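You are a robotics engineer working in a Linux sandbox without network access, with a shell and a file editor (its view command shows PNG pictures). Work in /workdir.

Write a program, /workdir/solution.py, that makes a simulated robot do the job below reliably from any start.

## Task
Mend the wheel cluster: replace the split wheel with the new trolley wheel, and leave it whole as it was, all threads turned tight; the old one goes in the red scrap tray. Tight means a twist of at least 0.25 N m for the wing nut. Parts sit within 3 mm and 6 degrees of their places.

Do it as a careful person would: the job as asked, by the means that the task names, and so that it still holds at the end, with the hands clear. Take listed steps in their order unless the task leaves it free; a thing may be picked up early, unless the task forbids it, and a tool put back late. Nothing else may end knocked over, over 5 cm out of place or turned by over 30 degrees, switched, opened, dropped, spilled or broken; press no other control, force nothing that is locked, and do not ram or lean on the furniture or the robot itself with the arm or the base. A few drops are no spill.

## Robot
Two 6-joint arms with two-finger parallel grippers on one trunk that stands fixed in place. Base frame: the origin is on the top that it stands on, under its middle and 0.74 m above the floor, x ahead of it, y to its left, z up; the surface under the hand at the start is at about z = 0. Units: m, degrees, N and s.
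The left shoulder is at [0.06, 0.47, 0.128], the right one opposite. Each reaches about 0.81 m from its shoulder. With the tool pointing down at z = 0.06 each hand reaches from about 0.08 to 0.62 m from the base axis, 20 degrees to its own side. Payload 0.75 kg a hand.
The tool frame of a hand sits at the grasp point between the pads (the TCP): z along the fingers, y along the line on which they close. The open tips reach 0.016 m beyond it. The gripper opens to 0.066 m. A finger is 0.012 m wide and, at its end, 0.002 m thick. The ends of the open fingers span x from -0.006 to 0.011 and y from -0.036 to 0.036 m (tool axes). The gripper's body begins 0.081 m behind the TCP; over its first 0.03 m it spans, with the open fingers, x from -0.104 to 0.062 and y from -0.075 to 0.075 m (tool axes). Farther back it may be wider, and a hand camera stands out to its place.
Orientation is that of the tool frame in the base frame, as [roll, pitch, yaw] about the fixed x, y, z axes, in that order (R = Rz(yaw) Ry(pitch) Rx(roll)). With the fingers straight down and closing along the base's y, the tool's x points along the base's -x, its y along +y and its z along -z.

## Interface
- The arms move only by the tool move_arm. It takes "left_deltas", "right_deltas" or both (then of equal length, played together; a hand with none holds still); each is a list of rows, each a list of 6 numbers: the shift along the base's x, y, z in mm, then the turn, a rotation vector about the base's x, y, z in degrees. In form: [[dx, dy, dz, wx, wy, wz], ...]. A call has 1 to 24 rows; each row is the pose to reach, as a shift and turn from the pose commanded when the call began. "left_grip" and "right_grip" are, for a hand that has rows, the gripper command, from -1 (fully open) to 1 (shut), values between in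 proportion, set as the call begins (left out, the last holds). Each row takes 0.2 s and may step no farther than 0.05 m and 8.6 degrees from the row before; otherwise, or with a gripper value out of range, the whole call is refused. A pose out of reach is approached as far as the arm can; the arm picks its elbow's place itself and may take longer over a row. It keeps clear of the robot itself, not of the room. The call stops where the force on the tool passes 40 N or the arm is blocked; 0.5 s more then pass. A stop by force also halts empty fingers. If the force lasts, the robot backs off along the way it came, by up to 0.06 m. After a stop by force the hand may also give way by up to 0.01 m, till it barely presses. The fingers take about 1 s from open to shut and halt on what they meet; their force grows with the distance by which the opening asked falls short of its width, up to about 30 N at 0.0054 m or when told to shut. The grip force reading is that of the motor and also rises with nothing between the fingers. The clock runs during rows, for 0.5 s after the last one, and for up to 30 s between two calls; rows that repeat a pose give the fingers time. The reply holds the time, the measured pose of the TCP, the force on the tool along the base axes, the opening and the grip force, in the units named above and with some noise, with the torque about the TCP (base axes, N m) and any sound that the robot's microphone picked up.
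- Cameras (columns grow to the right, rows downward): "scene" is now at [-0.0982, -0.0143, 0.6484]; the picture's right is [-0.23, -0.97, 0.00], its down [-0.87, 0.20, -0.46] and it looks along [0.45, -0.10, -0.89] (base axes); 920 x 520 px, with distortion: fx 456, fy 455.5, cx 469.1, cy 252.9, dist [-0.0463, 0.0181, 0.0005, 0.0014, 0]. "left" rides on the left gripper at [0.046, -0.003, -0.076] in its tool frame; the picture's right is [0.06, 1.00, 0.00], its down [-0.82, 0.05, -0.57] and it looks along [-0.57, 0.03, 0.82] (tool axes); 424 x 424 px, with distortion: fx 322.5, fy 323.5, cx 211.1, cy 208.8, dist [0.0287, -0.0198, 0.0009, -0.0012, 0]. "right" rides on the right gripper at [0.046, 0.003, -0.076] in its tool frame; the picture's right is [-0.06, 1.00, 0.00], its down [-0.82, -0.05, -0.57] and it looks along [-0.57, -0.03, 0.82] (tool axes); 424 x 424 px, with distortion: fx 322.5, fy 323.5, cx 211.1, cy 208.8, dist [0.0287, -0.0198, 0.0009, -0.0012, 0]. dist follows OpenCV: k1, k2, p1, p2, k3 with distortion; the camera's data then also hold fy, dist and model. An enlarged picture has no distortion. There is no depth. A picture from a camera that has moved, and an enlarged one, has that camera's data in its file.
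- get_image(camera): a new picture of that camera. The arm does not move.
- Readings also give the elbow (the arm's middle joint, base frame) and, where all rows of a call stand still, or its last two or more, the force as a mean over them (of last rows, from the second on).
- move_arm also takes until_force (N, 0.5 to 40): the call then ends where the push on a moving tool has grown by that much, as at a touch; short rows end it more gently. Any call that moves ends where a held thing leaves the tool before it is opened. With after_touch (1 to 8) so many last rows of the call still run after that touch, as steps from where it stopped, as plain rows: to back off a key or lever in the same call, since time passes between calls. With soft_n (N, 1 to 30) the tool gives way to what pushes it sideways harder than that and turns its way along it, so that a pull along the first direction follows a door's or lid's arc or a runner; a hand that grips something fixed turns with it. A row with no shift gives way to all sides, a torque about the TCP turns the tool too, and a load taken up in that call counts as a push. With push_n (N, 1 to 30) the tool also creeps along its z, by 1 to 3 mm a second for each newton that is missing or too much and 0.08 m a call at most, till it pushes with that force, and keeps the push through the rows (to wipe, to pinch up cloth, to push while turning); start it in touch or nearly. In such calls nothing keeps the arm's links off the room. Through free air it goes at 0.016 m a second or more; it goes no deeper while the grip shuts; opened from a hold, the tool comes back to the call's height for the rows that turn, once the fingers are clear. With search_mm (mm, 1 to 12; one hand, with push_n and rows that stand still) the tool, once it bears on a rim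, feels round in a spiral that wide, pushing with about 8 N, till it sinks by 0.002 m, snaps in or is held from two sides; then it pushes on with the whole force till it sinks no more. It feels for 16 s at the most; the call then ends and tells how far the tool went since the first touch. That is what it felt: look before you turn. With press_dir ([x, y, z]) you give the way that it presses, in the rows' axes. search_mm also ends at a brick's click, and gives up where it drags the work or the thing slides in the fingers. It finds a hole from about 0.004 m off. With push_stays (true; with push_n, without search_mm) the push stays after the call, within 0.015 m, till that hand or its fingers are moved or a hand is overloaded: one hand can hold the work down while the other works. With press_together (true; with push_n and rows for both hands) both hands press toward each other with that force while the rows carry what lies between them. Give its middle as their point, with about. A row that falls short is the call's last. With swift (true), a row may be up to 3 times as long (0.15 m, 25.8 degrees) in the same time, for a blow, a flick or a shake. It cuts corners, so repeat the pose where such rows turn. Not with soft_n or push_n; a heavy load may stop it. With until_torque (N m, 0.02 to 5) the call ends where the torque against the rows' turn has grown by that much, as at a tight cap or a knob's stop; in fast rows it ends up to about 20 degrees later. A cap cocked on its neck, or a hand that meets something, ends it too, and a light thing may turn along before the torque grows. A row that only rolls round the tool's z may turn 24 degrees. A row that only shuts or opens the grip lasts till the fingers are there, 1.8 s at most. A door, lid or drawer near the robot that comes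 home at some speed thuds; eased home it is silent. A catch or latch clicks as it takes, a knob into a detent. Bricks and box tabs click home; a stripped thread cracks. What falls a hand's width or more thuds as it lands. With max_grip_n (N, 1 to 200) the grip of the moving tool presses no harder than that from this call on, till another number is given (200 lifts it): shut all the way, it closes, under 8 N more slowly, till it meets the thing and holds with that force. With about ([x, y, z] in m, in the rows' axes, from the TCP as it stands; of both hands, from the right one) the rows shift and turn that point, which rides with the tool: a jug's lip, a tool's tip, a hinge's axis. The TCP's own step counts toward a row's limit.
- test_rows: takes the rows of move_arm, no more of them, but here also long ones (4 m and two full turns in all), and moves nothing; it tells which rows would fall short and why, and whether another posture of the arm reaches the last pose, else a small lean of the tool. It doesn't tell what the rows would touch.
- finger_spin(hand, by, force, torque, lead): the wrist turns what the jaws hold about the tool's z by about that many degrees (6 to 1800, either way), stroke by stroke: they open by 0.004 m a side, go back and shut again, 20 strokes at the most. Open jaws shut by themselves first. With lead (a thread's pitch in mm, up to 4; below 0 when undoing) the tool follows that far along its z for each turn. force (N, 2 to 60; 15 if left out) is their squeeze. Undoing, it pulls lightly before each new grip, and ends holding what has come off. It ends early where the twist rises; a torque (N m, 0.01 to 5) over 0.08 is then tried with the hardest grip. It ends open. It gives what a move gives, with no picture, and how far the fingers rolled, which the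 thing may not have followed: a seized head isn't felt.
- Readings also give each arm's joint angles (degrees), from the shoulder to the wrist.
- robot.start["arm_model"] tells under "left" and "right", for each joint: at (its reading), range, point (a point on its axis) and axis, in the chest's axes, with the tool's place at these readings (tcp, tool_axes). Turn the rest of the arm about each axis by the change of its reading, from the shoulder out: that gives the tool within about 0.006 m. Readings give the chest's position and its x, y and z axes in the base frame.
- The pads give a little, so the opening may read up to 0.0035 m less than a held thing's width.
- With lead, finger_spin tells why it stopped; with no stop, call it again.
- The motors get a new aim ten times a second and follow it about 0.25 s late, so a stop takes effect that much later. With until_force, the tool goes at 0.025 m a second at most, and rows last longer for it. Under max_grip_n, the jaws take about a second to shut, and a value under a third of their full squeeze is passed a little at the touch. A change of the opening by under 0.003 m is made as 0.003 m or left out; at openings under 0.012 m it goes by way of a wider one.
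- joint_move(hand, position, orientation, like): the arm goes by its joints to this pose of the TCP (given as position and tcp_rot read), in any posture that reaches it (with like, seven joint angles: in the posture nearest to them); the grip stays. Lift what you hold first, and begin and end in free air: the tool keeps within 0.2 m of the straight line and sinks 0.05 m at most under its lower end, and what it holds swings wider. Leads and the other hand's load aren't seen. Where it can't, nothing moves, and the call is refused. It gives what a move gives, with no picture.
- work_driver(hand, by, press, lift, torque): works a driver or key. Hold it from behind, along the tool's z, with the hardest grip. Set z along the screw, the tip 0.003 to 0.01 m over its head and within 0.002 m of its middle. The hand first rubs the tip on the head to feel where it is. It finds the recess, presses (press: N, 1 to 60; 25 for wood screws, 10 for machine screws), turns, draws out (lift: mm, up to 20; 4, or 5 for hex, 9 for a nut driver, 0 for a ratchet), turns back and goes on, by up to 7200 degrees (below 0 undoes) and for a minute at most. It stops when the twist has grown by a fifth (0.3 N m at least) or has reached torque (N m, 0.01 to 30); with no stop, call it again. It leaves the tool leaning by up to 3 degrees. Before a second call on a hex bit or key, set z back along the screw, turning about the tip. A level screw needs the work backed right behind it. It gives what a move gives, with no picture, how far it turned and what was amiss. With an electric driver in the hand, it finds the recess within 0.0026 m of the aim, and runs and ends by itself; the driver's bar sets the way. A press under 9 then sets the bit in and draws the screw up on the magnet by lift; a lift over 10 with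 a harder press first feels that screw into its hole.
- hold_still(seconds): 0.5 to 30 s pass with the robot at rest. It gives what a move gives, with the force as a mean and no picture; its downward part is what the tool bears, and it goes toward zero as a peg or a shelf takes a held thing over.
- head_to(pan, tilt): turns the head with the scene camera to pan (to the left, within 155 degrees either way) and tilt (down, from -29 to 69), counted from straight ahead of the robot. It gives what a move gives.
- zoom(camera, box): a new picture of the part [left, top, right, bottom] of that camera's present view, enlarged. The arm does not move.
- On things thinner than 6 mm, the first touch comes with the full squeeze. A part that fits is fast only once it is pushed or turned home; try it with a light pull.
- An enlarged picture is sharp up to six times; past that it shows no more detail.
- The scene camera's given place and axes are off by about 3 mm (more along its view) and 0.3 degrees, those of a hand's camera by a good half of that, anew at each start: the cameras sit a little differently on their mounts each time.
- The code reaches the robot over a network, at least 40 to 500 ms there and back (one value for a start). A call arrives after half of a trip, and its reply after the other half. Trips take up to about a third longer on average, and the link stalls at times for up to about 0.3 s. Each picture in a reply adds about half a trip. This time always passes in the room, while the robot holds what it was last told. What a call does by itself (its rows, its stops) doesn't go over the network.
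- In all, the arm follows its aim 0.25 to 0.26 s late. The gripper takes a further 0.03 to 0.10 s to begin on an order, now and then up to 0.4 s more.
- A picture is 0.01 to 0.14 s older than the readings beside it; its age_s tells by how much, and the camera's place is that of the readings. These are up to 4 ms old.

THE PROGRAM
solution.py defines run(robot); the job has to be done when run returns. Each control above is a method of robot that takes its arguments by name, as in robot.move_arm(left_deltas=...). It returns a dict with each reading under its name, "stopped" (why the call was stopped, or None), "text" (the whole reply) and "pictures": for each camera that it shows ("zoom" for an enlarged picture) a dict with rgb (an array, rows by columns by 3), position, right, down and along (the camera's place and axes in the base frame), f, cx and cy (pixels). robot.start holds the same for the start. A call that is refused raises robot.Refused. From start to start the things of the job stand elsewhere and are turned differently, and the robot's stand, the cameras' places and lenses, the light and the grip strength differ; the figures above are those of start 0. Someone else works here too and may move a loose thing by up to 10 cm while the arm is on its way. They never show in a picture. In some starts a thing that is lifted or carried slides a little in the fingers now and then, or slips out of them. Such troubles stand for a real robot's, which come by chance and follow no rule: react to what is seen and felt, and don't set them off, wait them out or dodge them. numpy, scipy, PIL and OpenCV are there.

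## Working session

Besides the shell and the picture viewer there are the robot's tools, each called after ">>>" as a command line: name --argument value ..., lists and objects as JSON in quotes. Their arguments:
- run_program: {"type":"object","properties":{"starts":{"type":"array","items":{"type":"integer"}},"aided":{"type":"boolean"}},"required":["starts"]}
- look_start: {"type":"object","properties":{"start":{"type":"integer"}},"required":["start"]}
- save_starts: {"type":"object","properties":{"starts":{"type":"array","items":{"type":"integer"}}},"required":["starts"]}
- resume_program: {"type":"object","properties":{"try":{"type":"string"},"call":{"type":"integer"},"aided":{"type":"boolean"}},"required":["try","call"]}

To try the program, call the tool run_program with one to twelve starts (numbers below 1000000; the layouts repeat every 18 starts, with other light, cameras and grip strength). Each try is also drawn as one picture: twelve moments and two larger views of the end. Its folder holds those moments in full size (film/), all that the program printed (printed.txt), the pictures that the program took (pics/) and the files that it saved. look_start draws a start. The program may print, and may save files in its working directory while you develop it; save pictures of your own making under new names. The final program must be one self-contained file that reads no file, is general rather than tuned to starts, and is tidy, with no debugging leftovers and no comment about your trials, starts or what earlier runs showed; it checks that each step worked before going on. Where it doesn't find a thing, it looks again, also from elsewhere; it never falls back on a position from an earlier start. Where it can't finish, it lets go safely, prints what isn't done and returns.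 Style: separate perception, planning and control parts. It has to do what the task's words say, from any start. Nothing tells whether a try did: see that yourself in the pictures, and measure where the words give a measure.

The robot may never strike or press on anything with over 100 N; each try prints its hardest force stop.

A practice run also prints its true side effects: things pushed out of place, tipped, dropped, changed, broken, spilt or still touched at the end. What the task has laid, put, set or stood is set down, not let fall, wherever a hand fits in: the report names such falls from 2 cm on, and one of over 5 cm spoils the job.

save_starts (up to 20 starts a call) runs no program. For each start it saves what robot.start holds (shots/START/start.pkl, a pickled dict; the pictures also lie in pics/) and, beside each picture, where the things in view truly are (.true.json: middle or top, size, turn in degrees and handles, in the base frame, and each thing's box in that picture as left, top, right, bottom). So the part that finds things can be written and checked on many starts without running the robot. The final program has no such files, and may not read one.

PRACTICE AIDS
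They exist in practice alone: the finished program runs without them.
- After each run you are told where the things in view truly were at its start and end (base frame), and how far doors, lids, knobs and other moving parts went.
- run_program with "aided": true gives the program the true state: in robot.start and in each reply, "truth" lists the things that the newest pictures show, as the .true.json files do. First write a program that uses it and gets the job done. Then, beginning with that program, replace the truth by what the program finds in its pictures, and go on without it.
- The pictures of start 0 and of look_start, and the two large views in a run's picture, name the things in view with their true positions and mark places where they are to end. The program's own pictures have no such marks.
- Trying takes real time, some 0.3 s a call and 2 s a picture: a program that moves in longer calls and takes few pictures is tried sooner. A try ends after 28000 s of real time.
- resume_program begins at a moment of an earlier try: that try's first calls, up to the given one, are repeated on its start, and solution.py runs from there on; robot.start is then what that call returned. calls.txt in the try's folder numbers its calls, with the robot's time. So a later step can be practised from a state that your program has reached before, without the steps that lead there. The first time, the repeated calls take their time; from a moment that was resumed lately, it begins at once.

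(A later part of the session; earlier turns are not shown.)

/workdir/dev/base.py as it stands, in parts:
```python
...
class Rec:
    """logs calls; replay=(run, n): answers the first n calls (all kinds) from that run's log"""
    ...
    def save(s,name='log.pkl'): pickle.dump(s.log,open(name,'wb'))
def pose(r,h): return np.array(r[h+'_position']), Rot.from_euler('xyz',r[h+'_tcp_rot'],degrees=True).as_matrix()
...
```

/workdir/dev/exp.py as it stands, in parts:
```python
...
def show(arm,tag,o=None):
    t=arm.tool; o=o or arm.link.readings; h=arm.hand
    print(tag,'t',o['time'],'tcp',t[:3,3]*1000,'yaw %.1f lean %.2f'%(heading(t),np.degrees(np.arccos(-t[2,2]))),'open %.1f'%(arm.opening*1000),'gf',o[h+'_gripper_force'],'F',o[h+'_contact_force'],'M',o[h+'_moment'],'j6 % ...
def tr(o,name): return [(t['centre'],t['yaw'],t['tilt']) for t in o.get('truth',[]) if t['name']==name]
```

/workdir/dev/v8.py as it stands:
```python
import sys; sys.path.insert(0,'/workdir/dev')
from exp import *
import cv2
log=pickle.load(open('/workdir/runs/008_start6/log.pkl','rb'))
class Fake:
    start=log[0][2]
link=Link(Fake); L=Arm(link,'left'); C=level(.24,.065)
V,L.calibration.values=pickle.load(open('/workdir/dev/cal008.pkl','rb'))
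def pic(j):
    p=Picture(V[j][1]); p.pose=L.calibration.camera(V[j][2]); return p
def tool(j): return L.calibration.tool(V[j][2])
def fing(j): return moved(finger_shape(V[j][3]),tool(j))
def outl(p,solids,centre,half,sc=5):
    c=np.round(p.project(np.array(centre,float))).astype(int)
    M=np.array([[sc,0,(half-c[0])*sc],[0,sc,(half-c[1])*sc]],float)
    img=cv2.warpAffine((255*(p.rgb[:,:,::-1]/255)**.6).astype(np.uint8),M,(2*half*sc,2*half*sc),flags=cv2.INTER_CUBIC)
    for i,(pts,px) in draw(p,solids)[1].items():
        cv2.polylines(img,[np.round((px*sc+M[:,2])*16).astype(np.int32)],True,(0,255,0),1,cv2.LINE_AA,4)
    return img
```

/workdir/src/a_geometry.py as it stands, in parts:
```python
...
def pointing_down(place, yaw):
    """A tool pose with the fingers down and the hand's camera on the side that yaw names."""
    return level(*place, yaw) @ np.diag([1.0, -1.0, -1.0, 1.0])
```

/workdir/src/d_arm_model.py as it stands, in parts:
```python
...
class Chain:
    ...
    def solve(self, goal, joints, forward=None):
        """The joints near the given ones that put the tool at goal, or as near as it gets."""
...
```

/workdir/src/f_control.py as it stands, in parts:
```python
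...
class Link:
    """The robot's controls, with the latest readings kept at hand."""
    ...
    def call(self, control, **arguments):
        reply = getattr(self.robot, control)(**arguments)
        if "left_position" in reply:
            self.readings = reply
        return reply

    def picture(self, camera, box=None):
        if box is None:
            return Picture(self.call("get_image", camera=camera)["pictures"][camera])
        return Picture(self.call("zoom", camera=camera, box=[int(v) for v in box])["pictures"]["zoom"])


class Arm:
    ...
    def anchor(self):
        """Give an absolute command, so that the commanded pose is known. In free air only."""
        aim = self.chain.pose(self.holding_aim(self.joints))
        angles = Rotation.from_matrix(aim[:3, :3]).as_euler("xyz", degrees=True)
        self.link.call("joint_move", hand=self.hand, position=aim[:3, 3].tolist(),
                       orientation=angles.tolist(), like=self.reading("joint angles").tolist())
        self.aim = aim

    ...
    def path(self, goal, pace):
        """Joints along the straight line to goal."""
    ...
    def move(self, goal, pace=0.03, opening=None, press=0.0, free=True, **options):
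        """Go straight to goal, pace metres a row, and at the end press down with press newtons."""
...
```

View /workdir/view/m.png

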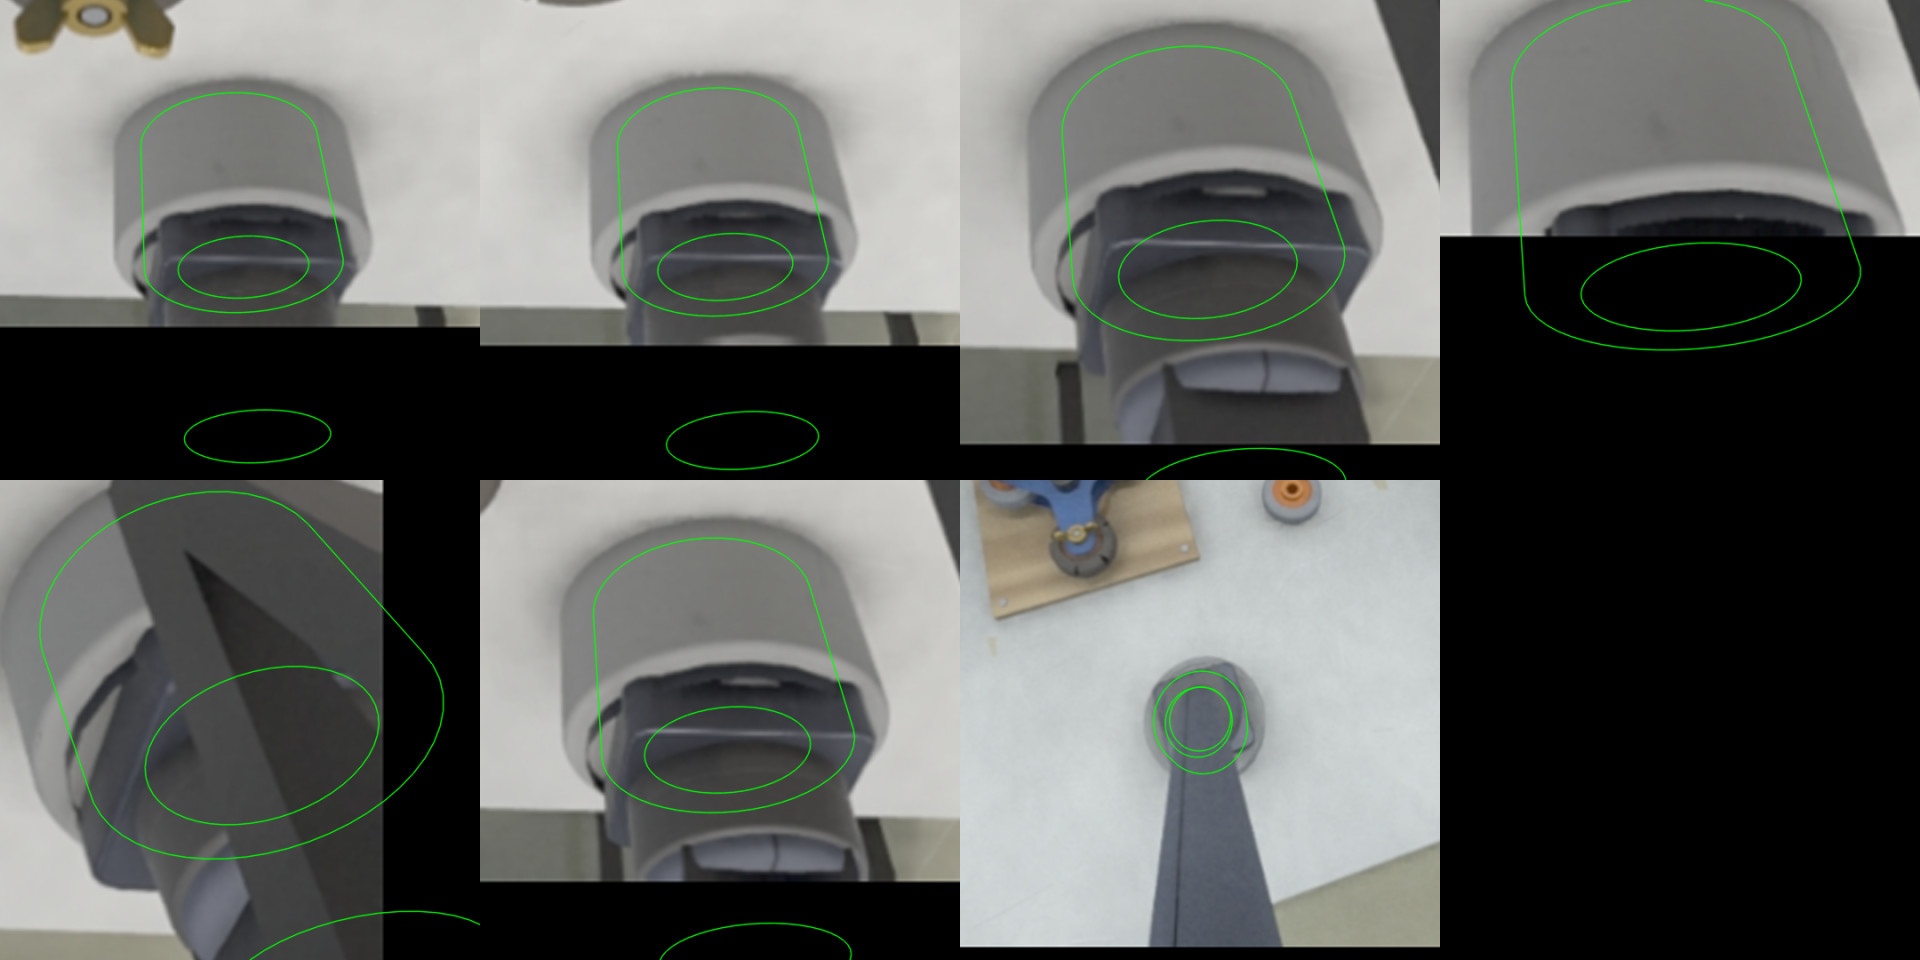

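View /workdir/runs/008_start6/film.png

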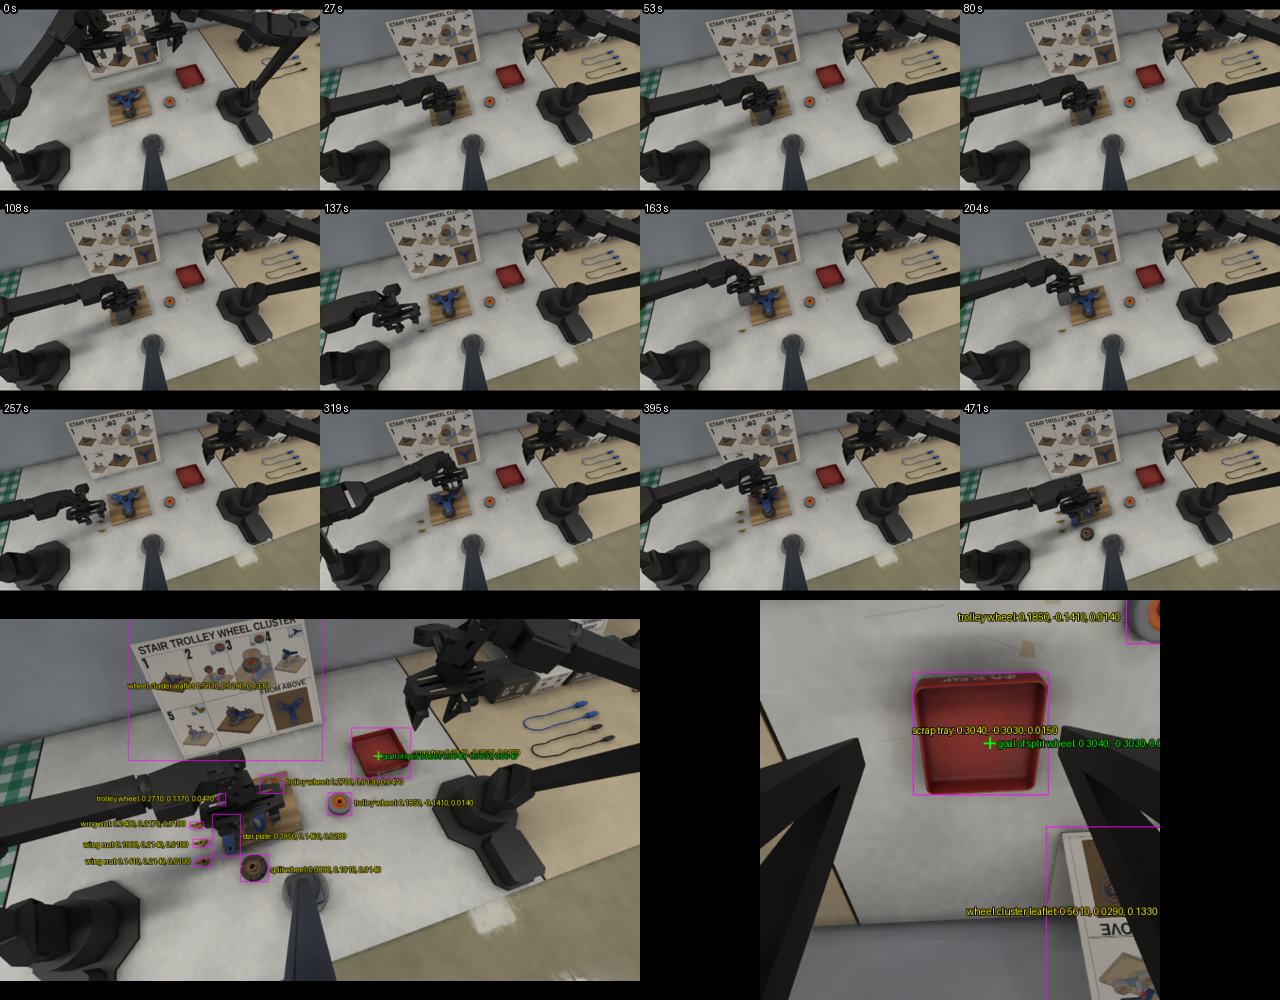

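```bash
cd /workdir && cat > dev/t2.py <<'E'
from v8 import *
R=Arm(link,'right')
for p in ([.25,.45,.29],[.27,.47,.29],[.24,.40,.29],[.27,.06,.29],[.27,.0,.29],[.30,.47,.28]):
    j=L.chain.solve(pointing_down(p,180),L.joints); print(p,j,norm(gap(pointing_down(p,180),L.chain.pose(j))))
for p in ([.18,.065,.055],[.18,.065,.12],[.18,.065,.16],[.2,.1,.12],[.118,-.275,.03],[.12,.086,.022],[.062,.105,.022],[.12,-.3,.1]):
    j=R.chain.solve(pointing_down(p,180),R.joints); print(p,j,norm(gap(pointing_down(p,180),R.chain.pose(j))))
print(L.chain.limits,L.chain.shoulder,L.chain.points)
E
cd dev; python3 t2.py; cd ..; cat > solution.py <<'E'
import sys; sys.path.insert(0,'/workdir/dev')
from exp import *
def run(robot):
    rb=Rec(robot); link=Link(rb); L,R=Arm(link,'left'),Arm(link,'right')
    try:
        for a,s in ((L,1),(R,-1)):
            a.anchor(); t=a.tool; a.move(pointing_down([.27,t[1,3],.28],180),pace=.04); a.move(pointing_down([.27,s*.46,.29],180),pace=.04); show(a,'rest')
        link.call('head_to',pan=0,tilt=62); link.picture('scene')
        for p,y in (([.095,-.04,.022],157),([.095,-.04,.022],67),([.095,-.04,.022],110),([.105,.011,.022],186),([.105,.011,.022],96),([.105,.011,.022],6),([.062,.105,.022],240),([.118,-.275,.026],240),([.118,-.275,.026],150),([.118,-.275,.026],60),([.18,.065,.055],180),([.2,.1,.16],180)):
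            row=gap(pointing_down(p,y),R.aim)*np.repeat([1000,180/np.pi],3)
            o=rb.test_rows(right_deltas=[row.tolist()]); print(p,y,{k:v for k,v in o.items() if k not in('truth','pictures')})
    finally: rb.save()
E
```

```text
[0.25, 0.45, 0.29] [  6.01 -30.29 106.28   0.01 104.05   5.96] 2.0064241405406317e-07
[0.27, 0.47, 0.29] [  0.   -26.83 103.9    0.   102.97  -0.04] 8.669718162615675e-07
[0.24, 0.4, 0.29] [ 21.24 -29.91 106.03   0.02 103.92  21.2 ] 5.109300109883422e-09
[0.27, 0.06, 0.29] [ 62.86  25.97  40.87   0.05 113.18  62.83] 3.669933006208887e-06
[0.27, 0.0, 0.29] [ 65.91  47.24   4.05   0.05 128.72  65.89] 0.024475057576818244
[0.3, 0.47, 0.28] [  0.   -21.68 101.91   0.    99.81  -0.04] 4.1363827574350305e-07
[0.18, 0.065, 0.055] [77.34 44.24 54.72  0.05 81.04 77.29] 1.0364909030069209e-07
[0.18, 0.065, 0.12] [77.34 43.14 44.29  0.05 92.58 77.3 ] 2.654681159070184e-07
[0.18, 0.065, 0.16] [ 77.34  45.21  32.75   0.05 102.04  77.3 ] 7.1120135746549514e-06
[0.2, 0.1, 0.12] [ 76.19  54.36  24.     0.04 101.64  76.15] 0.015316137270823336
[0.118, -0.275, 0.03] [ 73.4  -14.34 147.13   0.06  47.21  73.31] 1.7894706318224982e-07
[0.12, 0.086, 0.022] [83.83 48.84 52.49  0.05 78.67 83.77] 3.1558557838778158e-06
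[0.062, 0.105, 0.022] [89.79 53.74 43.11  0.05 83.15 89.73] 7.672885705180902e-07
[0.12, -0.3, 0.1] [ 70.52 -29.31 142.71   0.05  66.61  70.45] 1.6948508432875993e-08
[[-175.  175.]
 [-104.   70.]
 [   2.  178.]
 [-175.  175.]
 [-105.  126.]
 [-175.  175.]] [0.06 0.47 0.13] [[0.06 0.47 0.08]
 [0.06 0.47 0.13]
 [0.15 0.31 0.37]
 [0.24 0.15 0.44]
 [0.28 0.06 0.48]
 [0.28 0.07 0.37]]
```

>>> run_program --starts '[108,109,110,111,112,113,114,115,116,117,118,119]' --aided true

```text
start 108: the program ran to its end; ended at 15 s after 20 calls; force stops 0; side effects: none; picture: runs/011_start108/film.png
truly, at the start (base frame, m): trolley wheel middle [0.27, 0.013, 0.047], turned -90.0 degrees; trolley wheel middle [0.27, 0.117, 0.047], turned -90.0 degrees; trolley wheel middle [0.184, -0.106, 0.014], turned 33.0 degrees; star plate middle [0.225, 0.065, 0.073], turned -90.0 degrees; wing nut middle [0.27, 0.013, 0.075], turned -90.0 degrees; wing nut middle [0.27, 0.117, 0.075], turned -90.0 degrees; wing nut middle [0.18, 0.065, 0.075], turned -90.0 degrees; split wheel middle [0.18, 0.065, 0.047], turned -90.0 degrees; red scrap tray top [0.181, -0.294, 0.004], turned -98.0 degrees; wheel cluster leaflet middle [0.459, -0.039, 0.133], turned -99.0 degrees; scrap tray middle [0.181, -0.294, 0.015], turned -98.0 degrees
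truly, at the end (base frame, m): trolley wheel middle [0.27, 0.013, 0.047], turned -90.0 degrees; trolley wheel middle [0.27, 0.117, 0.047], turned -90.0 degrees; trolley wheel middle [0.184, -0.106, 0.014], turned 33.0 degrees; star plate middle [0.225, 0.065, 0.073], turned -90.0 degrees; wing nut middle [0.27, 0.013, 0.075], turned -90.0 degrees; wing nut middle [0.27, 0.117, 0.075], turned -90.0 degrees; wing nut middle [0.18, 0.065, 0.075], turned -90.0 degrees; split wheel middle [0.18, 0.065, 0.047], turned -90.0 degrees; red scrap tray top [0.181, -0.294, 0.004], turned -98.0 degrees; scrap tray middle [0.181, -0.294, 0.015], turned -98.0 degrees
.0] degrees about the base axes)', 'right hand would fall short': 'row 1 (row 1: joint 6 at its end (1 is at the shoulder); short by 0.081 m and 17.0 degrees; no clear posture reaches the last pose from here; it does with the tool turned by [6.0, 14.0, 0.0] degrees about the base axes)'}
[0.095, -0.04, 0.022] 110 {'stopped': None, 'text': 'every row is in reach', 'every row is in reach': ''}
[0.105, 0.011, 0.022] 186 {'stopped': None, 'text': 'every row is in reach', 'every row is in reach': ''}
[0.105, 0.011, 0.022] 96 {'stopped': None, 'text': 'every row is in reach', 'every row is in reach': ''}
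[0.105, 0.011, 0.022] 6 {'stopped': None, 'text': 'right hand would fall short: row 1 (row 1: joint 6 at its end (1 is at the shoulder); short by 0.222 m and 68.0 degrees; no clear posture reaches the last pose from here; it does with the tool turned by [-12.0, 9.0, 0.0] degrees about the base axes)', 'right hand would fall short': 'row 1 (row 1: joint 6 at its end (1 is at the shoulder); short by 0.222 m and 68.0 degrees; no clear posture reaches the last pose from here; it does with the tool turned by [-12.0, 9.0, 0.0] degrees about the base axes)'}
[0.062, 0.105, 0.022] 240 {'stopped': None, 'text': 'every row is in reach', 'every row is in reach': ''}
[0.118, -0.275, 0.026] 240 {'stopped': None, 'text': 'every row is in reach', 'every row is in reach': ''}
[0.118, -0.275, 0.026] 150 {'stopped': None, 'text': 'every row is in reach', 'every row is in reach': ''}
[0.118, -0.275, 0.026] 60 {'stopped': None, 'text': 'right hand would fall short: row 1 (row 1: joint 6 at its end (1 is at the shoulder); short by 0.035 m and 12.0 degrees; another posture of the arm reaches the last pose)', 'right hand would fall short': 'row 1 (row 1: joint 6 at its end (1 is at the shoulder); short by 0.035 m and 12.0 degrees; another posture of the arm reaches the last pose)'}
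[0.18, 0.065, 0.055] 180 {'stopped': None, 'text': 'every row is in reach', 'every row is in reach': ''}
[0.2, 0.1, 0.16] 180 {'stopped': None, 'text': 'right hand would fall short: row 1 (row 1: the arm is stretched; short by 0.033 m and 0.0 degrees; no clear posture reaches the last pose from here; it does with the tool turned by [30.0, 0.0, 0.0] degrees about the base axes)', 'right hand would fall short': 'row 1 (row 1: the arm is stretched; short by 0.033 m and 0.0 degrees; no clear posture reaches the last pose from here; it does with the tool turned by [30.0, 0.0, 0.0] degrees about the base axes)'}

start 109: the program ran to its end; ended at 15 s after 20 calls; force stops 0; side effects: none; picture: runs/011_start109/film.png
truly, at the start (base frame, m): trolley wheel middle [0.27, 0.013, 0.047], turned -90.0 degrees; trolley wheel middle [0.27, 0.117, 0.047], turned -90.0 degrees; trolley wheel middle [0.144, -0.064, 0.014], turned 43.0 degrees; star plate middle [0.225, 0.065, 0.073], turned -90.0 degrees; wing nut middle [0.27, 0.013, 0.075], turned -90.0 degrees; wing nut middle [0.27, 0.117, 0.075], turned -90.0 degrees; wing nut middle [0.18, 0.065, 0.075], turned -90.0 degrees; split wheel middle [0.18, 0.065, 0.047], turned -90.0 degrees; red scrap tray top [0.118, -0.275, 0.004], turned -56.0 degrees; wheel cluster leaflet middle [0.532, 0.138, 0.133], turned -84.0 degrees; scrap tray middle [0.118, -0.275, 0.015], turned -56.0 degrees
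truly, at the end (base frame, m): trolley wheel middle [0.27, 0.013, 0.047], turned -90.0 degrees; trolley wheel middle [0.27, 0.117, 0.047], turned -90.0 degrees; trolley wheel middle [0.144, -0.064, 0.014], turned 43.0 degrees; star plate middle [0.225, 0.065, 0.073], turned -90.0 degrees; wing nut middle [0.27, 0.013, 0.075], turned -90.0 degrees; wing nut middle [0.27, 0.117, 0.075], turned -90.0 degrees; wing nut middle [0.18, 0.065, 0.075], turned -90.0 degrees; split wheel middle [0.18, 0.065, 0.047], turned -90.0 degrees; red scrap tray top [0.118, -0.275, 0.004], turned -56.0 degrees; scrap tray middle [0.118, -0.275, 0.015], turned -56.0 degrees
.0] degrees about the base axes)', 'right hand would fall short': 'row 1 (row 1: joint 6 at its end (1 is at the shoulder); short by 0.081 m and 17.0 degrees; no clear posture reaches the last pose from here; it does with the tool turned by [6.0, 14.0, 0.0] degrees about the base axes)'}
[0.095, -0.04, 0.022] 110 {'stopped': None, 'text': 'every row is in reach', 'every row is in reach': ''}
[0.105, 0.011, 0.022] 186 {'stopped': None, 'text': 'every row is in reach', 'every row is in reach': ''}
[0.105, 0.011, 0.022] 96 {'stopped': None, 'text': 'every row is in reach', 'every row is in reach': ''}
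[0.105, 0.011, 0.022] 6 {'stopped': None, 'text': 'right hand would fall short: row 1 (row 1: joint 6 at its end (1 is at the shoulder); short by 0.222 m and 68.0 degrees; no clear posture reaches the last pose from here; it does with the tool turned by [-12.0, 9.0, 0.0] degrees about the base axes)', 'right hand would fall short': 'row 1 (row 1: joint 6 at its end (1 is at the shoulder); short by 0.222 m and 68.0 degrees; no clear posture reaches the last pose from here; it does with the tool turned by [-12.0, 9.0, 0.0] degrees about the base axes)'}
[0.062, 0.105, 0.022] 240 {'stopped': None, 'text': 'every row is in reach', 'every row is in reach': ''}
[0.118, -0.275, 0.026] 240 {'stopped': None, 'text': 'every row is in reach', 'every row is in reach': ''}
[0.118, -0.275, 0.026] 150 {'stopped': None, 'text': 'every row is in reach', 'every row is in reach': ''}
[0.118, -0.275, 0.026] 60 {'stopped': None, 'text': 'right hand would fall short: row 1 (row 1: joint 6 at its end (1 is at the shoulder); short by 0.035 m and 12.0 degrees; another posture of the arm reaches the last pose)', 'right hand would fall short': 'row 1 (row 1: joint 6 at its end (1 is at the shoulder); short by 0.035 m and 12.0 degrees; another posture of the arm reaches the last pose)'}
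[0.18, 0.065, 0.055] 180 {'stopped': None, 'text': 'every row is in reach', 'every row is in reach': ''}
[0.2, 0.1, 0.16] 180 {'stopped': None, 'text': 'right hand would fall short: row 1 (row 1: the arm is stretched; short by 0.033 m and 0.0 degrees; no clear posture reaches the last pose from here; it does with the tool turned by [30.0, 0.0, 0.0] degrees about the base axes)', 'right hand would fall short': 'row 1 (row 1: the arm is stretched; short by 0.033 m and 0.0 degrees; no clear posture reaches the last pose from here; it does with the tool turned by [30.0, 0.0, 0.0] degrees about the base axes)'}

start 110: the program ran to its end; ended at 14 s after 20 calls; force stops 0; side effects: none; picture: runs/011_start110/film.png
truly, at the start (base frame, m): trolley wheel middle [0.27, 0.013, 0.047], turned -90.0 degrees; trolley wheel middle [0.27, 0.117, 0.047], turned -90.0 degrees; trolley wheel middle [0.095, -0.04, 0.014], turned -9.0 degrees; star plate middle [0.225, 0.065, 0.073], turned -90.0 degrees; wing nut middle [0.27, 0.013, 0.075], turned -90.0 degrees; wing nut middle [0.27, 0.117, 0.075], turned -90.0 degrees; wing nut middle [0.18, 0.065, 0.075], turned -90.0 degrees; split wheel middle [0.18, 0.065, 0.047], turned -90.0 degrees; red scrap tray top [0.253, -0.275, 0.004], turned 47.0 degrees; wheel cluster leaflet middle [0.471, 0.016, 0.133], turned -86.0 degrees; scrap tray middle [0.253, -0.275, 0.015], turned 47.0 degrees
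truly, at the end (base frame, m): trolley wheel middle [0.27, 0.013, 0.047], turned -90.0 degrees; trolley wheel middle [0.27, 0.117, 0.047], turned -90.0 degrees; trolley wheel middle [0.095, -0.04, 0.014], turned -9.0 degrees; star plate middle [0.225, 0.065, 0.073], turned -90.0 degrees; wing nut middle [0.27, 0.013, 0.075], turned -90.0 degrees; wing nut middle [0.27, 0.117, 0.075], turned -90.0 degrees; wing nut middle [0.18, 0.065, 0.075], turned -90.0 degrees; split wheel middle [0.18, 0.065, 0.047], turned -90.0 degrees; red scrap tray top [0.253, -0.275, 0.004], turned 47.0 degrees; scrap tray middle [0.253, -0.275, 0.015], turned 47.0 degrees
.0] degrees about the base axes)', 'right hand would fall short': 'row 1 (row 1: joint 6 at its end (1 is at the shoulder); short by 0.081 m and 17.0 degrees; no clear posture reaches the last pose from here; it does with the tool turned by [6.0, 14.0, 0.0] degrees about the base axes)'}
[0.095, -0.04, 0.022] 110 {'stopped': None, 'text': 'every row is in reach', 'every row is in reach': ''}
[0.105, 0.011, 0.022] 186 {'stopped': None, 'text': 'every row is in reach', 'every row is in reach': ''}
[0.105, 0.011, 0.022] 96 {'stopped': None, 'text': 'every row is in reach', 'every row is in reach': ''}
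[0.105, 0.011, 0.022] 6 {'stopped': None, 'text': 'right hand would fall short: row 1 (row 1: joint 6 at its end (1 is at the shoulder); short by 0.222 m and 68.0 degrees; no clear posture reaches the last pose from here; it does with the tool turned by [-12.0, 9.0, 0.0] degrees about the base axes)', 'right hand would fall short': 'row 1 (row 1: joint 6 at its end (1 is at the shoulder); short by 0.222 m and 68.0 degrees; no clear posture reaches the last pose from here; it does with the tool turned by [-12.0, 9.0, 0.0] degrees about the base axes)'}
[0.062, 0.105, 0.022] 240 {'stopped': None, 'text': 'every row is in reach', 'every row is in reach': ''}
[0.118, -0.275, 0.026] 240 {'stopped': None, 'text': 'every row is in reach', 'every row is in reach': ''}
[0.118, -0.275, 0.026] 150 {'stopped': None, 'text': 'every row is in reach', 'every row is in reach': ''}
[0.118, -0.275, 0.026] 60 {'stopped': None, 'text': 'right hand would fall short: row 1 (row 1: joint 6 at its end (1 is at the shoulder); short by 0.035 m and 12.0 degrees; another posture of the arm reaches the last pose)', 'right hand would fall short': 'row 1 (row 1: joint 6 at its end (1 is at the shoulder); short by 0.035 m and 12.0 degrees; another posture of the arm reaches the last pose)'}
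[0.18, 0.065, 0.055] 180 {'stopped': None, 'text': 'every row is in reach', 'every row is in reach': ''}
[0.2, 0.1, 0.16] 180 {'stopped': None, 'text': 'right hand would fall short: row 1 (row 1: the arm is stretched; short by 0.033 m and 0.0 degrees; no clear posture reaches the last pose from here; it does with the tool turned by [30.0, 0.0, 0.0] degrees about the base axes)', 'right hand would fall short': 'row 1 (row 1: the arm is stretched; short by 0.033 m and 0.0 degrees; no clear posture reaches the last pose from here; it does with the tool turned by [30.0, 0.0, 0.0] degrees about the base axes)'}

start 111: the program ran to its end; ended at 20 s after 20 calls; force stops 0; side effects: none; picture: runs/011_start111/film.png
truly, at the start (base frame, m): trolley wheel middle [0.27, 0.013, 0.047], turned -90.0 degrees; trolley wheel middle [0.27, 0.117, 0.047], turned -90.0 degrees; trolley wheel middle [0.153, -0.103, 0.014], turned 59.0 degrees; star plate middle [0.225, 0.065, 0.073], turned -90.0 degrees; wing nut middle [0.27, 0.013, 0.075], turned -90.0 degrees; wing nut middle [0.27, 0.117, 0.075], turned -90.0 degrees; wing nut middle [0.18, 0.065, 0.075], turned -90.0 degrees; split wheel middle [0.18, 0.065, 0.047], turned -90.0 degrees; red scrap tray top [0.314, -0.264, 0.004], turned -107.0 degrees; wheel cluster leaflet middle [0.461, 0.19, 0.133], turned -75.0 degrees; scrap tray middle [0.314, -0.264, 0.015], turned -107.0 degrees
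truly, at the end (base frame, m): trolley wheel middle [0.27, 0.013, 0.047], turned -90.0 degrees; trolley wheel middle [0.27, 0.117, 0.047], turned -90.0 degrees; trolley wheel middle [0.153, -0.103, 0.014], turned 59.0 degrees; star plate middle [0.225, 0.065, 0.073], turned -90.0 degrees; wing nut middle [0.27, 0.013, 0.075], turned -90.0 degrees; wing nut middle [0.27, 0.117, 0.075], turned -90.0 degrees; wing nut middle [0.18, 0.065, 0.075], turned -90.0 degrees; split wheel middle [0.18, 0.065, 0.047], turned -90.0 degrees; red scrap tray top [0.314, -0.264, 0.004], turned -107.0 degrees; scrap tray middle [0.314, -0.264, 0.015], turned -107.0 degrees; wheel cluster leaflet middle [0.461, 0.19, 0.133], turned -75.0 degrees
.0] degrees about the base axes)', 'right hand would fall short': 'row 1 (row 1: joint 6 at its end (1 is at the shoulder); short by 0.081 m and 17.0 degrees; no clear posture reaches the last pose from here; it does with the tool turned by [6.0, 14.0, 0.0] degrees about the base axes)'}
[0.095, -0.04, 0.022] 110 {'stopped': None, 'text': 'every row is in reach', 'every row is in reach': ''}
[0.105, 0.011, 0.022] 186 {'stopped': None, 'text': 'every row is in reach', 'every row is in reach': ''}
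[0.105, 0.011, 0.022] 96 {'stopped': None, 'text': 'every row is in reach', 'every row is in reach': ''}
[0.105, 0.011, 0.022] 6 {'stopped': None, 'text': 'right hand would fall short: row 1 (row 1: joint 6 at its end (1 is at the shoulder); short by 0.222 m and 68.0 degrees; no clear posture reaches the last pose from here; it does with the tool turned by [-12.0, 9.0, 0.0] degrees about the base axes)', 'right hand would fall short': 'row 1 (row 1: joint 6 at its end (1 is at the shoulder); short by 0.222 m and 68.0 degrees; no clear posture reaches the last pose from here; it does with the tool turned by [-12.0, 9.0, 0.0] degrees about the base axes)'}
[0.062, 0.105, 0.022] 240 {'stopped': None, 'text': 'every row is in reach', 'every row is in reach': ''}
[0.118, -0.275, 0.026] 240 {'stopped': None, 'text': 'every row is in reach', 'every row is in reach': ''}
[0.118, -0.275, 0.026] 150 {'stopped': None, 'text': 'every row is in reach', 'every row is in reach': ''}
[0.118, -0.275, 0.026] 60 {'stopped': None, 'text': 'right hand would fall short: row 1 (row 1: joint 6 at its end (1 is at the shoulder); short by 0.035 m and 12.0 degrees; another posture of the arm reaches the last pose)', 'right hand would fall short': 'row 1 (row 1: joint 6 at its end (1 is at the shoulder); short by 0.035 m and 12.0 degrees; another posture of the arm reaches the last pose)'}
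[0.18, 0.065, 0.055] 180 {'stopped': None, 'text': 'every row is in reach', 'every row is in reach': ''}
[0.2, 0.1, 0.16] 180 {'stopped': None, 'text': 'right hand would fall short: row 1 (row 1: the arm is stretched; short by 0.033 m and 0.0 degrees; no clear posture reaches the last pose from here; it does with the tool turned by [30.0, 0.0, 0.0] degrees about the base axes)', 'right hand would fall short': 'row 1 (row 1: the arm is stretched; short by 0.033 m and 0.0 degrees; no clear posture reaches the last pose from here; it does with the tool turned by [30.0, 0.0, 0.0] degrees about the base axes)'}

start 112: the program ran to its end; ended at 13 s after 20 calls; force stops 0; side effects: none; picture: runs/011_start112/film.png
truly, at the start (base frame, m): trolley wheel middle [0.27, 0.013, 0.047], turned -90.0 degrees; trolley wheel middle [0.27, 0.117, 0.047], turned -90.0 degrees; trolley wheel middle [0.105, 0.011, 0.014], turned 21.0 degrees; star plate middle [0.225, 0.065, 0.073], turned -90.0 degrees; wing nut middle [0.27, 0.013, 0.075], turned -90.0 degrees; wing nut middle [0.27, 0.117, 0.075], turned -90.0 degrees; wing nut middle [0.18, 0.065, 0.075], turned -90.0 degrees; split wheel middle [0.18, 0.065, 0.047], turned -90.0 degrees; red scrap tray top [0.3, -0.268, 0.004], turned -113.0 degrees; wheel cluster leaflet middle [0.465, 0.1, 0.133], turned -76.0 degrees; scrap tray middle [0.3, -0.268, 0.015], turned -113.0 degrees
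truly, at the end (base frame, m): trolley wheel middle [0.27, 0.013, 0.047], turned -90.0 degrees; trolley wheel middle [0.27, 0.117, 0.047], turned -90.0 degrees; trolley wheel middle [0.105, 0.011, 0.014], turned 21.0 degrees; star plate middle [0.225, 0.065, 0.073], turned -90.0 degrees; wing nut middle [0.27, 0.013, 0.075], turned -90.0 degrees; wing nut middle [0.27, 0.117, 0.075], turned -90.0 degrees; wing nut middle [0.18, 0.065, 0.075], turned -90.0 degrees; split wheel middle [0.18, 0.065, 0.047], turned -90.0 degrees; red scrap tray top [0.3, -0.268, 0.004], turned -113.0 degrees; scrap tray middle [0.3, -0.268, 0.015], turned -113.0 degrees
.0] degrees about the base axes)', 'right hand would fall short': 'row 1 (row 1: joint 6 at its end (1 is at the shoulder); short by 0.081 m and 17.0 degrees; no clear posture reaches the last pose from here; it does with the tool turned by [6.0, 14.0, 0.0] degrees about the base axes)'}
[0.095, -0.04, 0.022] 110 {'stopped': None, 'text': 'every row is in reach', 'every row is in reach': ''}
[0.105, 0.011, 0.022] 186 {'stopped': None, 'text': 'every row is in reach', 'every row is in reach': ''}
[0.105, 0.011, 0.022] 96 {'stopped': None, 'text': 'every row is in reach', 'every row is in reach': ''}
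[0.105, 0.011, 0.022] 6 {'stopped': None, 'text': 'right hand would fall short: row 1 (row 1: joint 6 at its end (1 is at the shoulder); short by 0.222 m and 68.0 degrees; no clear posture reaches the last pose from here; it does with the tool turned by [-12.0, 9.0, 0.0] degrees about the base axes)', 'right hand would fall short': 'row 1 (row 1: joint 6 at its end (1 is at the shoulder); short by 0.222 m and 68.0 degrees; no clear posture reaches the last pose from here; it does with the tool turned by [-12.0, 9.0, 0.0] degrees about the base axes)'}
[0.062, 0.105, 0.022] 240 {'stopped': None, 'text': 'every row is in reach', 'every row is in reach': ''}
[0.118, -0.275, 0.026] 240 {'stopped': None, 'text': 'every row is in reach', 'every row is in reach': ''}
[0.118, -0.275, 0.026] 150 {'stopped': None, 'text': 'every row is in reach', 'every row is in reach': ''}
[0.118, -0.275, 0.026] 60 {'stopped': None, 'text': 'right hand would fall short: row 1 (row 1: joint 6 at its end (1 is at the shoulder); short by 0.035 m and 12.0 degrees; another posture of the arm reaches the last pose)', 'right hand would fall short': 'row 1 (row 1: joint 6 at its end (1 is at the shoulder); short by 0.035 m and 12.0 degrees; another posture of the arm reaches the last pose)'}
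[0.18, 0.065, 0.055] 180 {'stopped': None, 'text': 'every row is in reach', 'every row is in reach': ''}
[0.2, 0.1, 0.16] 180 {'stopped': None, 'text': 'right hand would fall short: row 1 (row 1: the arm is stretched; short by 0.033 m and 0.0 degrees; no clear posture reaches the last pose from here; it does with the tool turned by [30.0, 0.0, 0.0] degrees about the base axes)', 'right hand would fall short': 'row 1 (row 1: the arm is stretched; short by 0.033 m and 0.0 degrees; no clear posture reaches the last pose from here; it does with the tool turned by [30.0, 0.0, 0.0] degrees about the base axes)'}

start 113: the program ran to its end; ended at 14 s after 20 calls; force stops 0; side effects: none; picture: runs/011_start113/film.png
truly, at the start (base frame, m): trolley wheel middle [0.27, 0.013, 0.047], turned -90.0 degrees; trolley wheel middle [0.27, 0.117, 0.047], turned -90.0 degrees; trolley wheel middle [0.294, -0.148, 0.014], turned 174.0 degrees; star plate middle [0.225, 0.065, 0.073], turned -90.0 degrees; wing nut middle [0.27, 0.013, 0.075], turned -90.0 degrees; wing nut middle [0.27, 0.117, 0.075], turned -90.0 degrees; wing nut middle [0.18, 0.065, 0.075], turned -90.0 degrees; split wheel middle [0.18, 0.065, 0.047], turned -90.0 degrees; red scrap tray top [0.239, -0.31, 0.004], turned -115.0 degrees; wheel cluster leaflet middle [0.5, 0.01, 0.133], turned -94.0 degrees; scrap tray middle [0.239, -0.31, 0.015], turned -115.0 degrees
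truly, at the end (base frame, m): trolley wheel middle [0.27, 0.013, 0.047], turned -90.0 degrees; trolley wheel middle [0.27, 0.117, 0.047], turned -90.0 degrees; trolley wheel middle [0.294, -0.148, 0.014], turned 174.0 degrees; star plate middle [0.225, 0.065, 0.073], turned -90.0 degrees; wing nut middle [0.27, 0.013, 0.075], turned -90.0 degrees; wing nut middle [0.27, 0.117, 0.075], turned -90.0 degrees; wing nut middle [0.18, 0.065, 0.075], turned -90.0 degrees; split wheel middle [0.18, 0.065, 0.047], turned -90.0 degrees; red scrap tray top [0.239, -0.31, 0.004], turned -115.0 degrees; scrap tray middle [0.239, -0.31, 0.015], turned -115.0 degrees
.0] degrees about the base axes)', 'right hand would fall short': 'row 1 (row 1: joint 6 at its end (1 is at the shoulder); short by 0.081 m and 17.0 degrees; no clear posture reaches the last pose from here; it does with the tool turned by [6.0, 14.0, 0.0] degrees about the base axes)'}
[0.095, -0.04, 0.022] 110 {'stopped': None, 'text': 'every row is in reach', 'every row is in reach': ''}
[0.105, 0.011, 0.022] 186 {'stopped': None, 'text': 'every row is in reach', 'every row is in reach': ''}
[0.105, 0.011, 0.022] 96 {'stopped': None, 'text': 'every row is in reach', 'every row is in reach': ''}
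[0.105, 0.011, 0.022] 6 {'stopped': None, 'text': 'right hand would fall short: row 1 (row 1: joint 6 at its end (1 is at the shoulder); short by 0.222 m and 68.0 degrees; no clear posture reaches the last pose from here; it does with the tool turned by [-12.0, 9.0, 0.0] degrees about the base axes)', 'right hand would fall short': 'row 1 (row 1: joint 6 at its end (1 is at the shoulder); short by 0.222 m and 68.0 degrees; no clear posture reaches the last pose from here; it does with the tool turned by [-12.0, 9.0, 0.0] degrees about the base axes)'}
[0.062, 0.105, 0.022] 240 {'stopped': None, 'text': 'every row is in reach', 'every row is in reach': ''}
[0.118, -0.275, 0.026] 240 {'stopped': None, 'text': 'every row is in reach', 'every row is in reach': ''}
[0.118, -0.275, 0.026] 150 {'stopped': None, 'text': 'every row is in reach', 'every row is in reach': ''}
[0.118, -0.275, 0.026] 60 {'stopped': None, 'text': 'right hand would fall short: row 1 (row 1: joint 6 at its end (1 is at the shoulder); short by 0.035 m and 12.0 degrees; another posture of the arm reaches the last pose)', 'right hand would fall short': 'row 1 (row 1: joint 6 at its end (1 is at the shoulder); short by 0.035 m and 12.0 degrees; another posture of the arm reaches the last pose)'}
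[0.18, 0.065, 0.055] 180 {'stopped': None, 'text': 'every row is in reach', 'every row is in reach': ''}
[0.2, 0.1, 0.16] 180 {'stopped': None, 'text': 'right hand would fall short: row 1 (row 1: the arm is stretched; short by 0.033 m and 0.0 degrees; no clear posture reaches the last pose from here; it does with the tool turned by [30.0, 0.0, 0.0] degrees about the base axes)', 'right hand would fall short': 'row 1 (row 1: the arm is stretched; short by 0.033 m and 0.0 degrees; no clear posture reaches the last pose from here; it does with the tool turned by [30.0, 0.0, 0.0] degrees about the base axes)'}

start 114: the program ran to its end; ended at 18 s after 20 calls; force stops 0; side effects: none; picture: runs/011_start114/film.png
truly, at the start (base frame, m): trolley wheel middle [0.27, 0.013, 0.047], turned -90.0 degrees; trolley wheel middle [0.27, 0.117, 0.047], turned -90.0 degrees; trolley wheel middle [0.185, -0.141, 0.014], turned 123.0 degrees; star plate middle [0.225, 0.065, 0.073], turned -90.0 degrees; wing nut middle [0.27, 0.013, 0.075], turned -90.0 degrees; wing nut middle [0.27, 0.117, 0.075], turned -90.0 degrees; wing nut middle [0.18, 0.065, 0.075], turned -90.0 degrees; split wheel middle [0.18, 0.065, 0.047], turned -90.0 degrees; red scrap tray top [0.304, -0.303, 0.004], turned -90.0 degrees; wheel cluster leaflet middle [0.561, 0.029, 0.133], turned -89.0 degrees; scrap tray middle [0.304, -0.303, 0.015], turned -90.0 degrees
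truly, at the end (base frame, m): trolley wheel middle [0.27, 0.013, 0.047], turned -90.0 degrees; trolley wheel middle [0.27, 0.117, 0.047], turned -90.0 degrees; trolley wheel middle [0.185, -0.141, 0.014], turned 123.0 degrees; star plate middle [0.225, 0.065, 0.073], turned -90.0 degrees; wing nut middle [0.27, 0.013, 0.075], turned -90.0 degrees; wing nut middle [0.27, 0.117, 0.075], turned -90.0 degrees; wing nut middle [0.18, 0.065, 0.075], turned -90.0 degrees; split wheel middle [0.18, 0.065, 0.047], turned -90.0 degrees; red scrap tray top [0.304, -0.303, 0.004], turned -90.0 degrees; scrap tray middle [0.304, -0.303, 0.015], turned -90.0 degrees; small parcel middle [0.255, 0.83, 0.027], turned -93.0 degrees
.0] degrees about the base axes)', 'right hand would fall short': 'row 1 (row 1: joint 6 at its end (1 is at the shoulder); short by 0.081 m and 17.0 degrees; no clear posture reaches the last pose from here; it does with the tool turned by [6.0, 14.0, 0.0] degrees about the base axes)'}
[0.095, -0.04, 0.022] 110 {'stopped': None, 'text': 'every row is in reach', 'every row is in reach': ''}
[0.105, 0.011, 0.022] 186 {'stopped': None, 'text': 'every row is in reach', 'every row is in reach': ''}
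[0.105, 0.011, 0.022] 96 {'stopped': None, 'text': 'every row is in reach', 'every row is in reach': ''}
[0.105, 0.011, 0.022] 6 {'stopped': None, 'text': 'right hand would fall short: row 1 (row 1: joint 6 at its end (1 is at the shoulder); short by 0.222 m and 68.0 degrees; no clear posture reaches the last pose from here; it does with the tool turned by [-12.0, 9.0, 0.0] degrees about the base axes)', 'right hand would fall short': 'row 1 (row 1: joint 6 at its end (1 is at the shoulder); short by 0.222 m and 68.0 degrees; no clear posture reaches the last pose from here; it does with the tool turned by [-12.0, 9.0, 0.0] degrees about the base axes)'}
[0.062, 0.105, 0.022] 240 {'stopped': None, 'text': 'every row is in reach', 'every row is in reach': ''}
[0.118, -0.275, 0.026] 240 {'stopped': None, 'text': 'every row is in reach', 'every row is in reach': ''}
[0.118, -0.275, 0.026] 150 {'stopped': None, 'text': 'every row is in reach', 'every row is in reach': ''}
[0.118, -0.275, 0.026] 60 {'stopped': None, 'text': 'right hand would fall short: row 1 (row 1: joint 6 at its end (1 is at the shoulder); short by 0.035 m and 12.0 degrees; another posture of the arm reaches the last pose)', 'right hand would fall short': 'row 1 (row 1: joint 6 at its end (1 is at the shoulder); short by 0.035 m and 12.0 degrees; another posture of the arm reaches the last pose)'}
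[0.18, 0.065, 0.055] 180 {'stopped': None, 'text': 'every row is in reach', 'every row is in reach': ''}
[0.2, 0.1, 0.16] 180 {'stopped': None, 'text': 'right hand would fall short: row 1 (row 1: the arm is stretched; short by 0.033 m and 0.0 degrees; no clear posture reaches the last pose from here; it does with the tool turned by [30.0, 0.0, 0.0] degrees about the base axes)', 'right hand would fall short': 'row 1 (row 1: the arm is stretched; short by 0.033 m and 0.0 degrees; no clear posture reaches the last pose from here; it does with the tool turned by [30.0, 0.0, 0.0] degrees about the base axes)'}

start 115: the program ran to its end; ended at 21 s after 20 calls; force stops 0; side effects: none; picture: runs/011_start115/film.png
truly, at the start (base frame, m): trolley wheel middle [0.27, 0.013, 0.047], turned -90.0 degrees; trolley wheel middle [0.27, 0.117, 0.047], turned -90.0 degrees; trolley wheel middle [0.151, -0.101, 0.014], turned -89.0 degrees; star plate middle [0.225, 0.065, 0.073], turned -90.0 degrees; wing nut middle [0.27, 0.013, 0.075], turned -90.0 degrees; wing nut middle [0.27, 0.117, 0.075], turned -90.0 degrees; wing nut middle [0.18, 0.065, 0.075], turned -90.0 degrees; split wheel middle [0.18, 0.065, 0.047], turned -90.0 degrees; red scrap tray top [0.184, -0.282, 0.004], turned -99.0 degrees; wheel cluster leaflet middle [0.499, -0.036, 0.133], turned -109.0 degrees; scrap tray middle [0.184, -0.282, 0.015], turned -99.0 degrees
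truly, at the end (base frame, m): trolley wheel middle [0.27, 0.013, 0.047], turned -90.0 degrees; trolley wheel middle [0.27, 0.117, 0.047], turned -90.0 degrees; trolley wheel middle [0.151, -0.101, 0.014], turned -89.0 degrees; star plate middle [0.225, 0.065, 0.073], turned -90.0 degrees; wing nut middle [0.27, 0.013, 0.075], turned -90.0 degrees; wing nut middle [0.27, 0.117, 0.075], turned -90.0 degrees; wing nut middle [0.18, 0.065, 0.075], turned -90.0 degrees; split wheel middle [0.18, 0.065, 0.047], turned -90.0 degrees; red scrap tray top [0.184, -0.282, 0.004], turned -99.0 degrees; scrap tray middle [0.184, -0.282, 0.015], turned -99.0 degrees
.0] degrees about the base axes)', 'right hand would fall short': 'row 1 (row 1: joint 6 at its end (1 is at the shoulder); short by 0.081 m and 17.0 degrees; no clear posture reaches the last pose from here; it does with the tool turned by [6.0, 14.0, 0.0] degrees about the base axes)'}
[0.095, -0.04, 0.022] 110 {'stopped': None, 'text': 'every row is in reach', 'every row is in reach': ''}
[0.105, 0.011, 0.022] 186 {'stopped': None, 'text': 'every row is in reach', 'every row is in reach': ''}
[0.105, 0.011, 0.022] 96 {'stopped': None, 'text': 'every row is in reach', 'every row is in reach': ''}
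[0.105, 0.011, 0.022] 6 {'stopped': None, 'text': 'right hand would fall short: row 1 (row 1: joint 6 at its end (1 is at the shoulder); short by 0.222 m and 68.0 degrees; no clear posture reaches the last pose from here; it does with the tool turned by [-12.0, 9.0, 0.0] degrees about the base axes)', 'right hand would fall short': 'row 1 (row 1: joint 6 at its end (1 is at the shoulder); short by 0.222 m and 68.0 degrees; no clear posture reaches the last pose from here; it does with the tool turned by [-12.0, 9.0, 0.0] degrees about the base axes)'}
[0.062, 0.105, 0.022] 240 {'stopped': None, 'text': 'every row is in reach', 'every row is in reach': ''}
[0.118, -0.275, 0.026] 240 {'stopped': None, 'text': 'every row is in reach', 'every row is in reach': ''}
[0.118, -0.275, 0.026] 150 {'stopped': None, 'text': 'every row is in reach', 'every row is in reach': ''}
[0.118, -0.275, 0.026] 60 {'stopped': None, 'text': 'right hand would fall short: row 1 (row 1: joint 6 at its end (1 is at the shoulder); short by 0.035 m and 12.0 degrees; another posture of the arm reaches the last pose)', 'right hand would fall short': 'row 1 (row 1: joint 6 at its end (1 is at the shoulder); short by 0.035 m and 12.0 degrees; another posture of the arm reaches the last pose)'}
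[0.18, 0.065, 0.055] 180 {'stopped': None, 'text': 'every row is in reach', 'every row is in reach': ''}
[0.2, 0.1, 0.16] 180 {'stopped': None, 'text': 'right hand would fall short: row 1 (row 1: the arm is stretched; short by 0.033 m and 0.0 degrees; no clear posture reaches the last pose from here; it does with the tool turned by [30.0, 0.0, 0.0] degrees about the base axes)', 'right hand would fall short': 'row 1 (row 1: the arm is stretched; short by 0.033 m and 0.0 degrees; no clear posture reaches the last pose from here; it does with the tool turned by [30.0, 0.0, 0.0] degrees about the base axes)'}

start 116: the program ran to its end; ended at 18 s after 20 calls; force stops 0; side effects: none; picture: runs/011_start116/film.png
truly, at the start (base frame, m): trolley wheel middle [0.27, 0.013, 0.047], turned -90.0 degrees; trolley wheel middle [0.27, 0.117, 0.047], turned -90.0 degrees; trolley wheel middle [0.12, 0.086, 0.014], turned -116.0 degrees; star plate middle [0.225, 0.065, 0.073], turned -90.0 degrees; wing nut middle [0.27, 0.013, 0.075], turned -90.0 degrees; wing nut middle [0.27, 0.117, 0.075], turned -90.0 degrees; wing nut middle [0.18, 0.065, 0.075], turned -90.0 degrees; split wheel middle [0.18, 0.065, 0.047], turned -90.0 degrees; red scrap tray top [0.112, -0.21, 0.004], turned -66.0 degrees; wheel cluster leaflet middle [0.493, 0.082, 0.133], turned -107.0 degrees; scrap tray middle [0.112, -0.21, 0.015], turned -66.0 degrees
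truly, at the end (base frame, m): trolley wheel middle [0.27, 0.013, 0.047], turned -90.0 degrees; trolley wheel middle [0.27, 0.117, 0.047], turned -90.0 degrees; trolley wheel middle [0.12, 0.086, 0.014], turned -116.0 degrees; star plate middle [0.225, 0.065, 0.073], turned -90.0 degrees; wing nut middle [0.27, 0.013, 0.075], turned -90.0 degrees; wing nut middle [0.27, 0.117, 0.075], turned -90.0 degrees; wing nut middle [0.18, 0.065, 0.075], turned -90.0 degrees; split wheel middle [0.18, 0.065, 0.047], turned -90.0 degrees; red scrap tray top [0.112, -0.21, 0.004], turned -66.0 degrees; scrap tray middle [0.112, -0.21, 0.015], turned -66.0 degrees
.0] degrees about the base axes)', 'right hand would fall short': 'row 1 (row 1: joint 6 at its end (1 is at the shoulder); short by 0.081 m and 17.0 degrees; no clear posture reaches the last pose from here; it does with the tool turned by [6.0, 14.0, 0.0] degrees about the base axes)'}
[0.095, -0.04, 0.022] 110 {'stopped': None, 'text': 'every row is in reach', 'every row is in reach': ''}
[0.105, 0.011, 0.022] 186 {'stopped': None, 'text': 'every row is in reach', 'every row is in reach': ''}
[0.105, 0.011, 0.022] 96 {'stopped': None, 'text': 'every row is in reach', 'every row is in reach': ''}
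[0.105, 0.011, 0.022] 6 {'stopped': None, 'text': 'right hand would fall short: row 1 (row 1: joint 6 at its end (1 is at the shoulder); short by 0.222 m and 68.0 degrees; no clear posture reaches the last pose from here; it does with the tool turned by [-12.0, 9.0, 0.0] degrees about the base axes)', 'right hand would fall short': 'row 1 (row 1: joint 6 at its end (1 is at the shoulder); short by 0.222 m and 68.0 degrees; no clear posture reaches the last pose from here; it does with the tool turned by [-12.0, 9.0, 0.0] degrees about the base axes)'}
[0.062, 0.105, 0.022] 240 {'stopped': None, 'text': 'every row is in reach', 'every row is in reach': ''}
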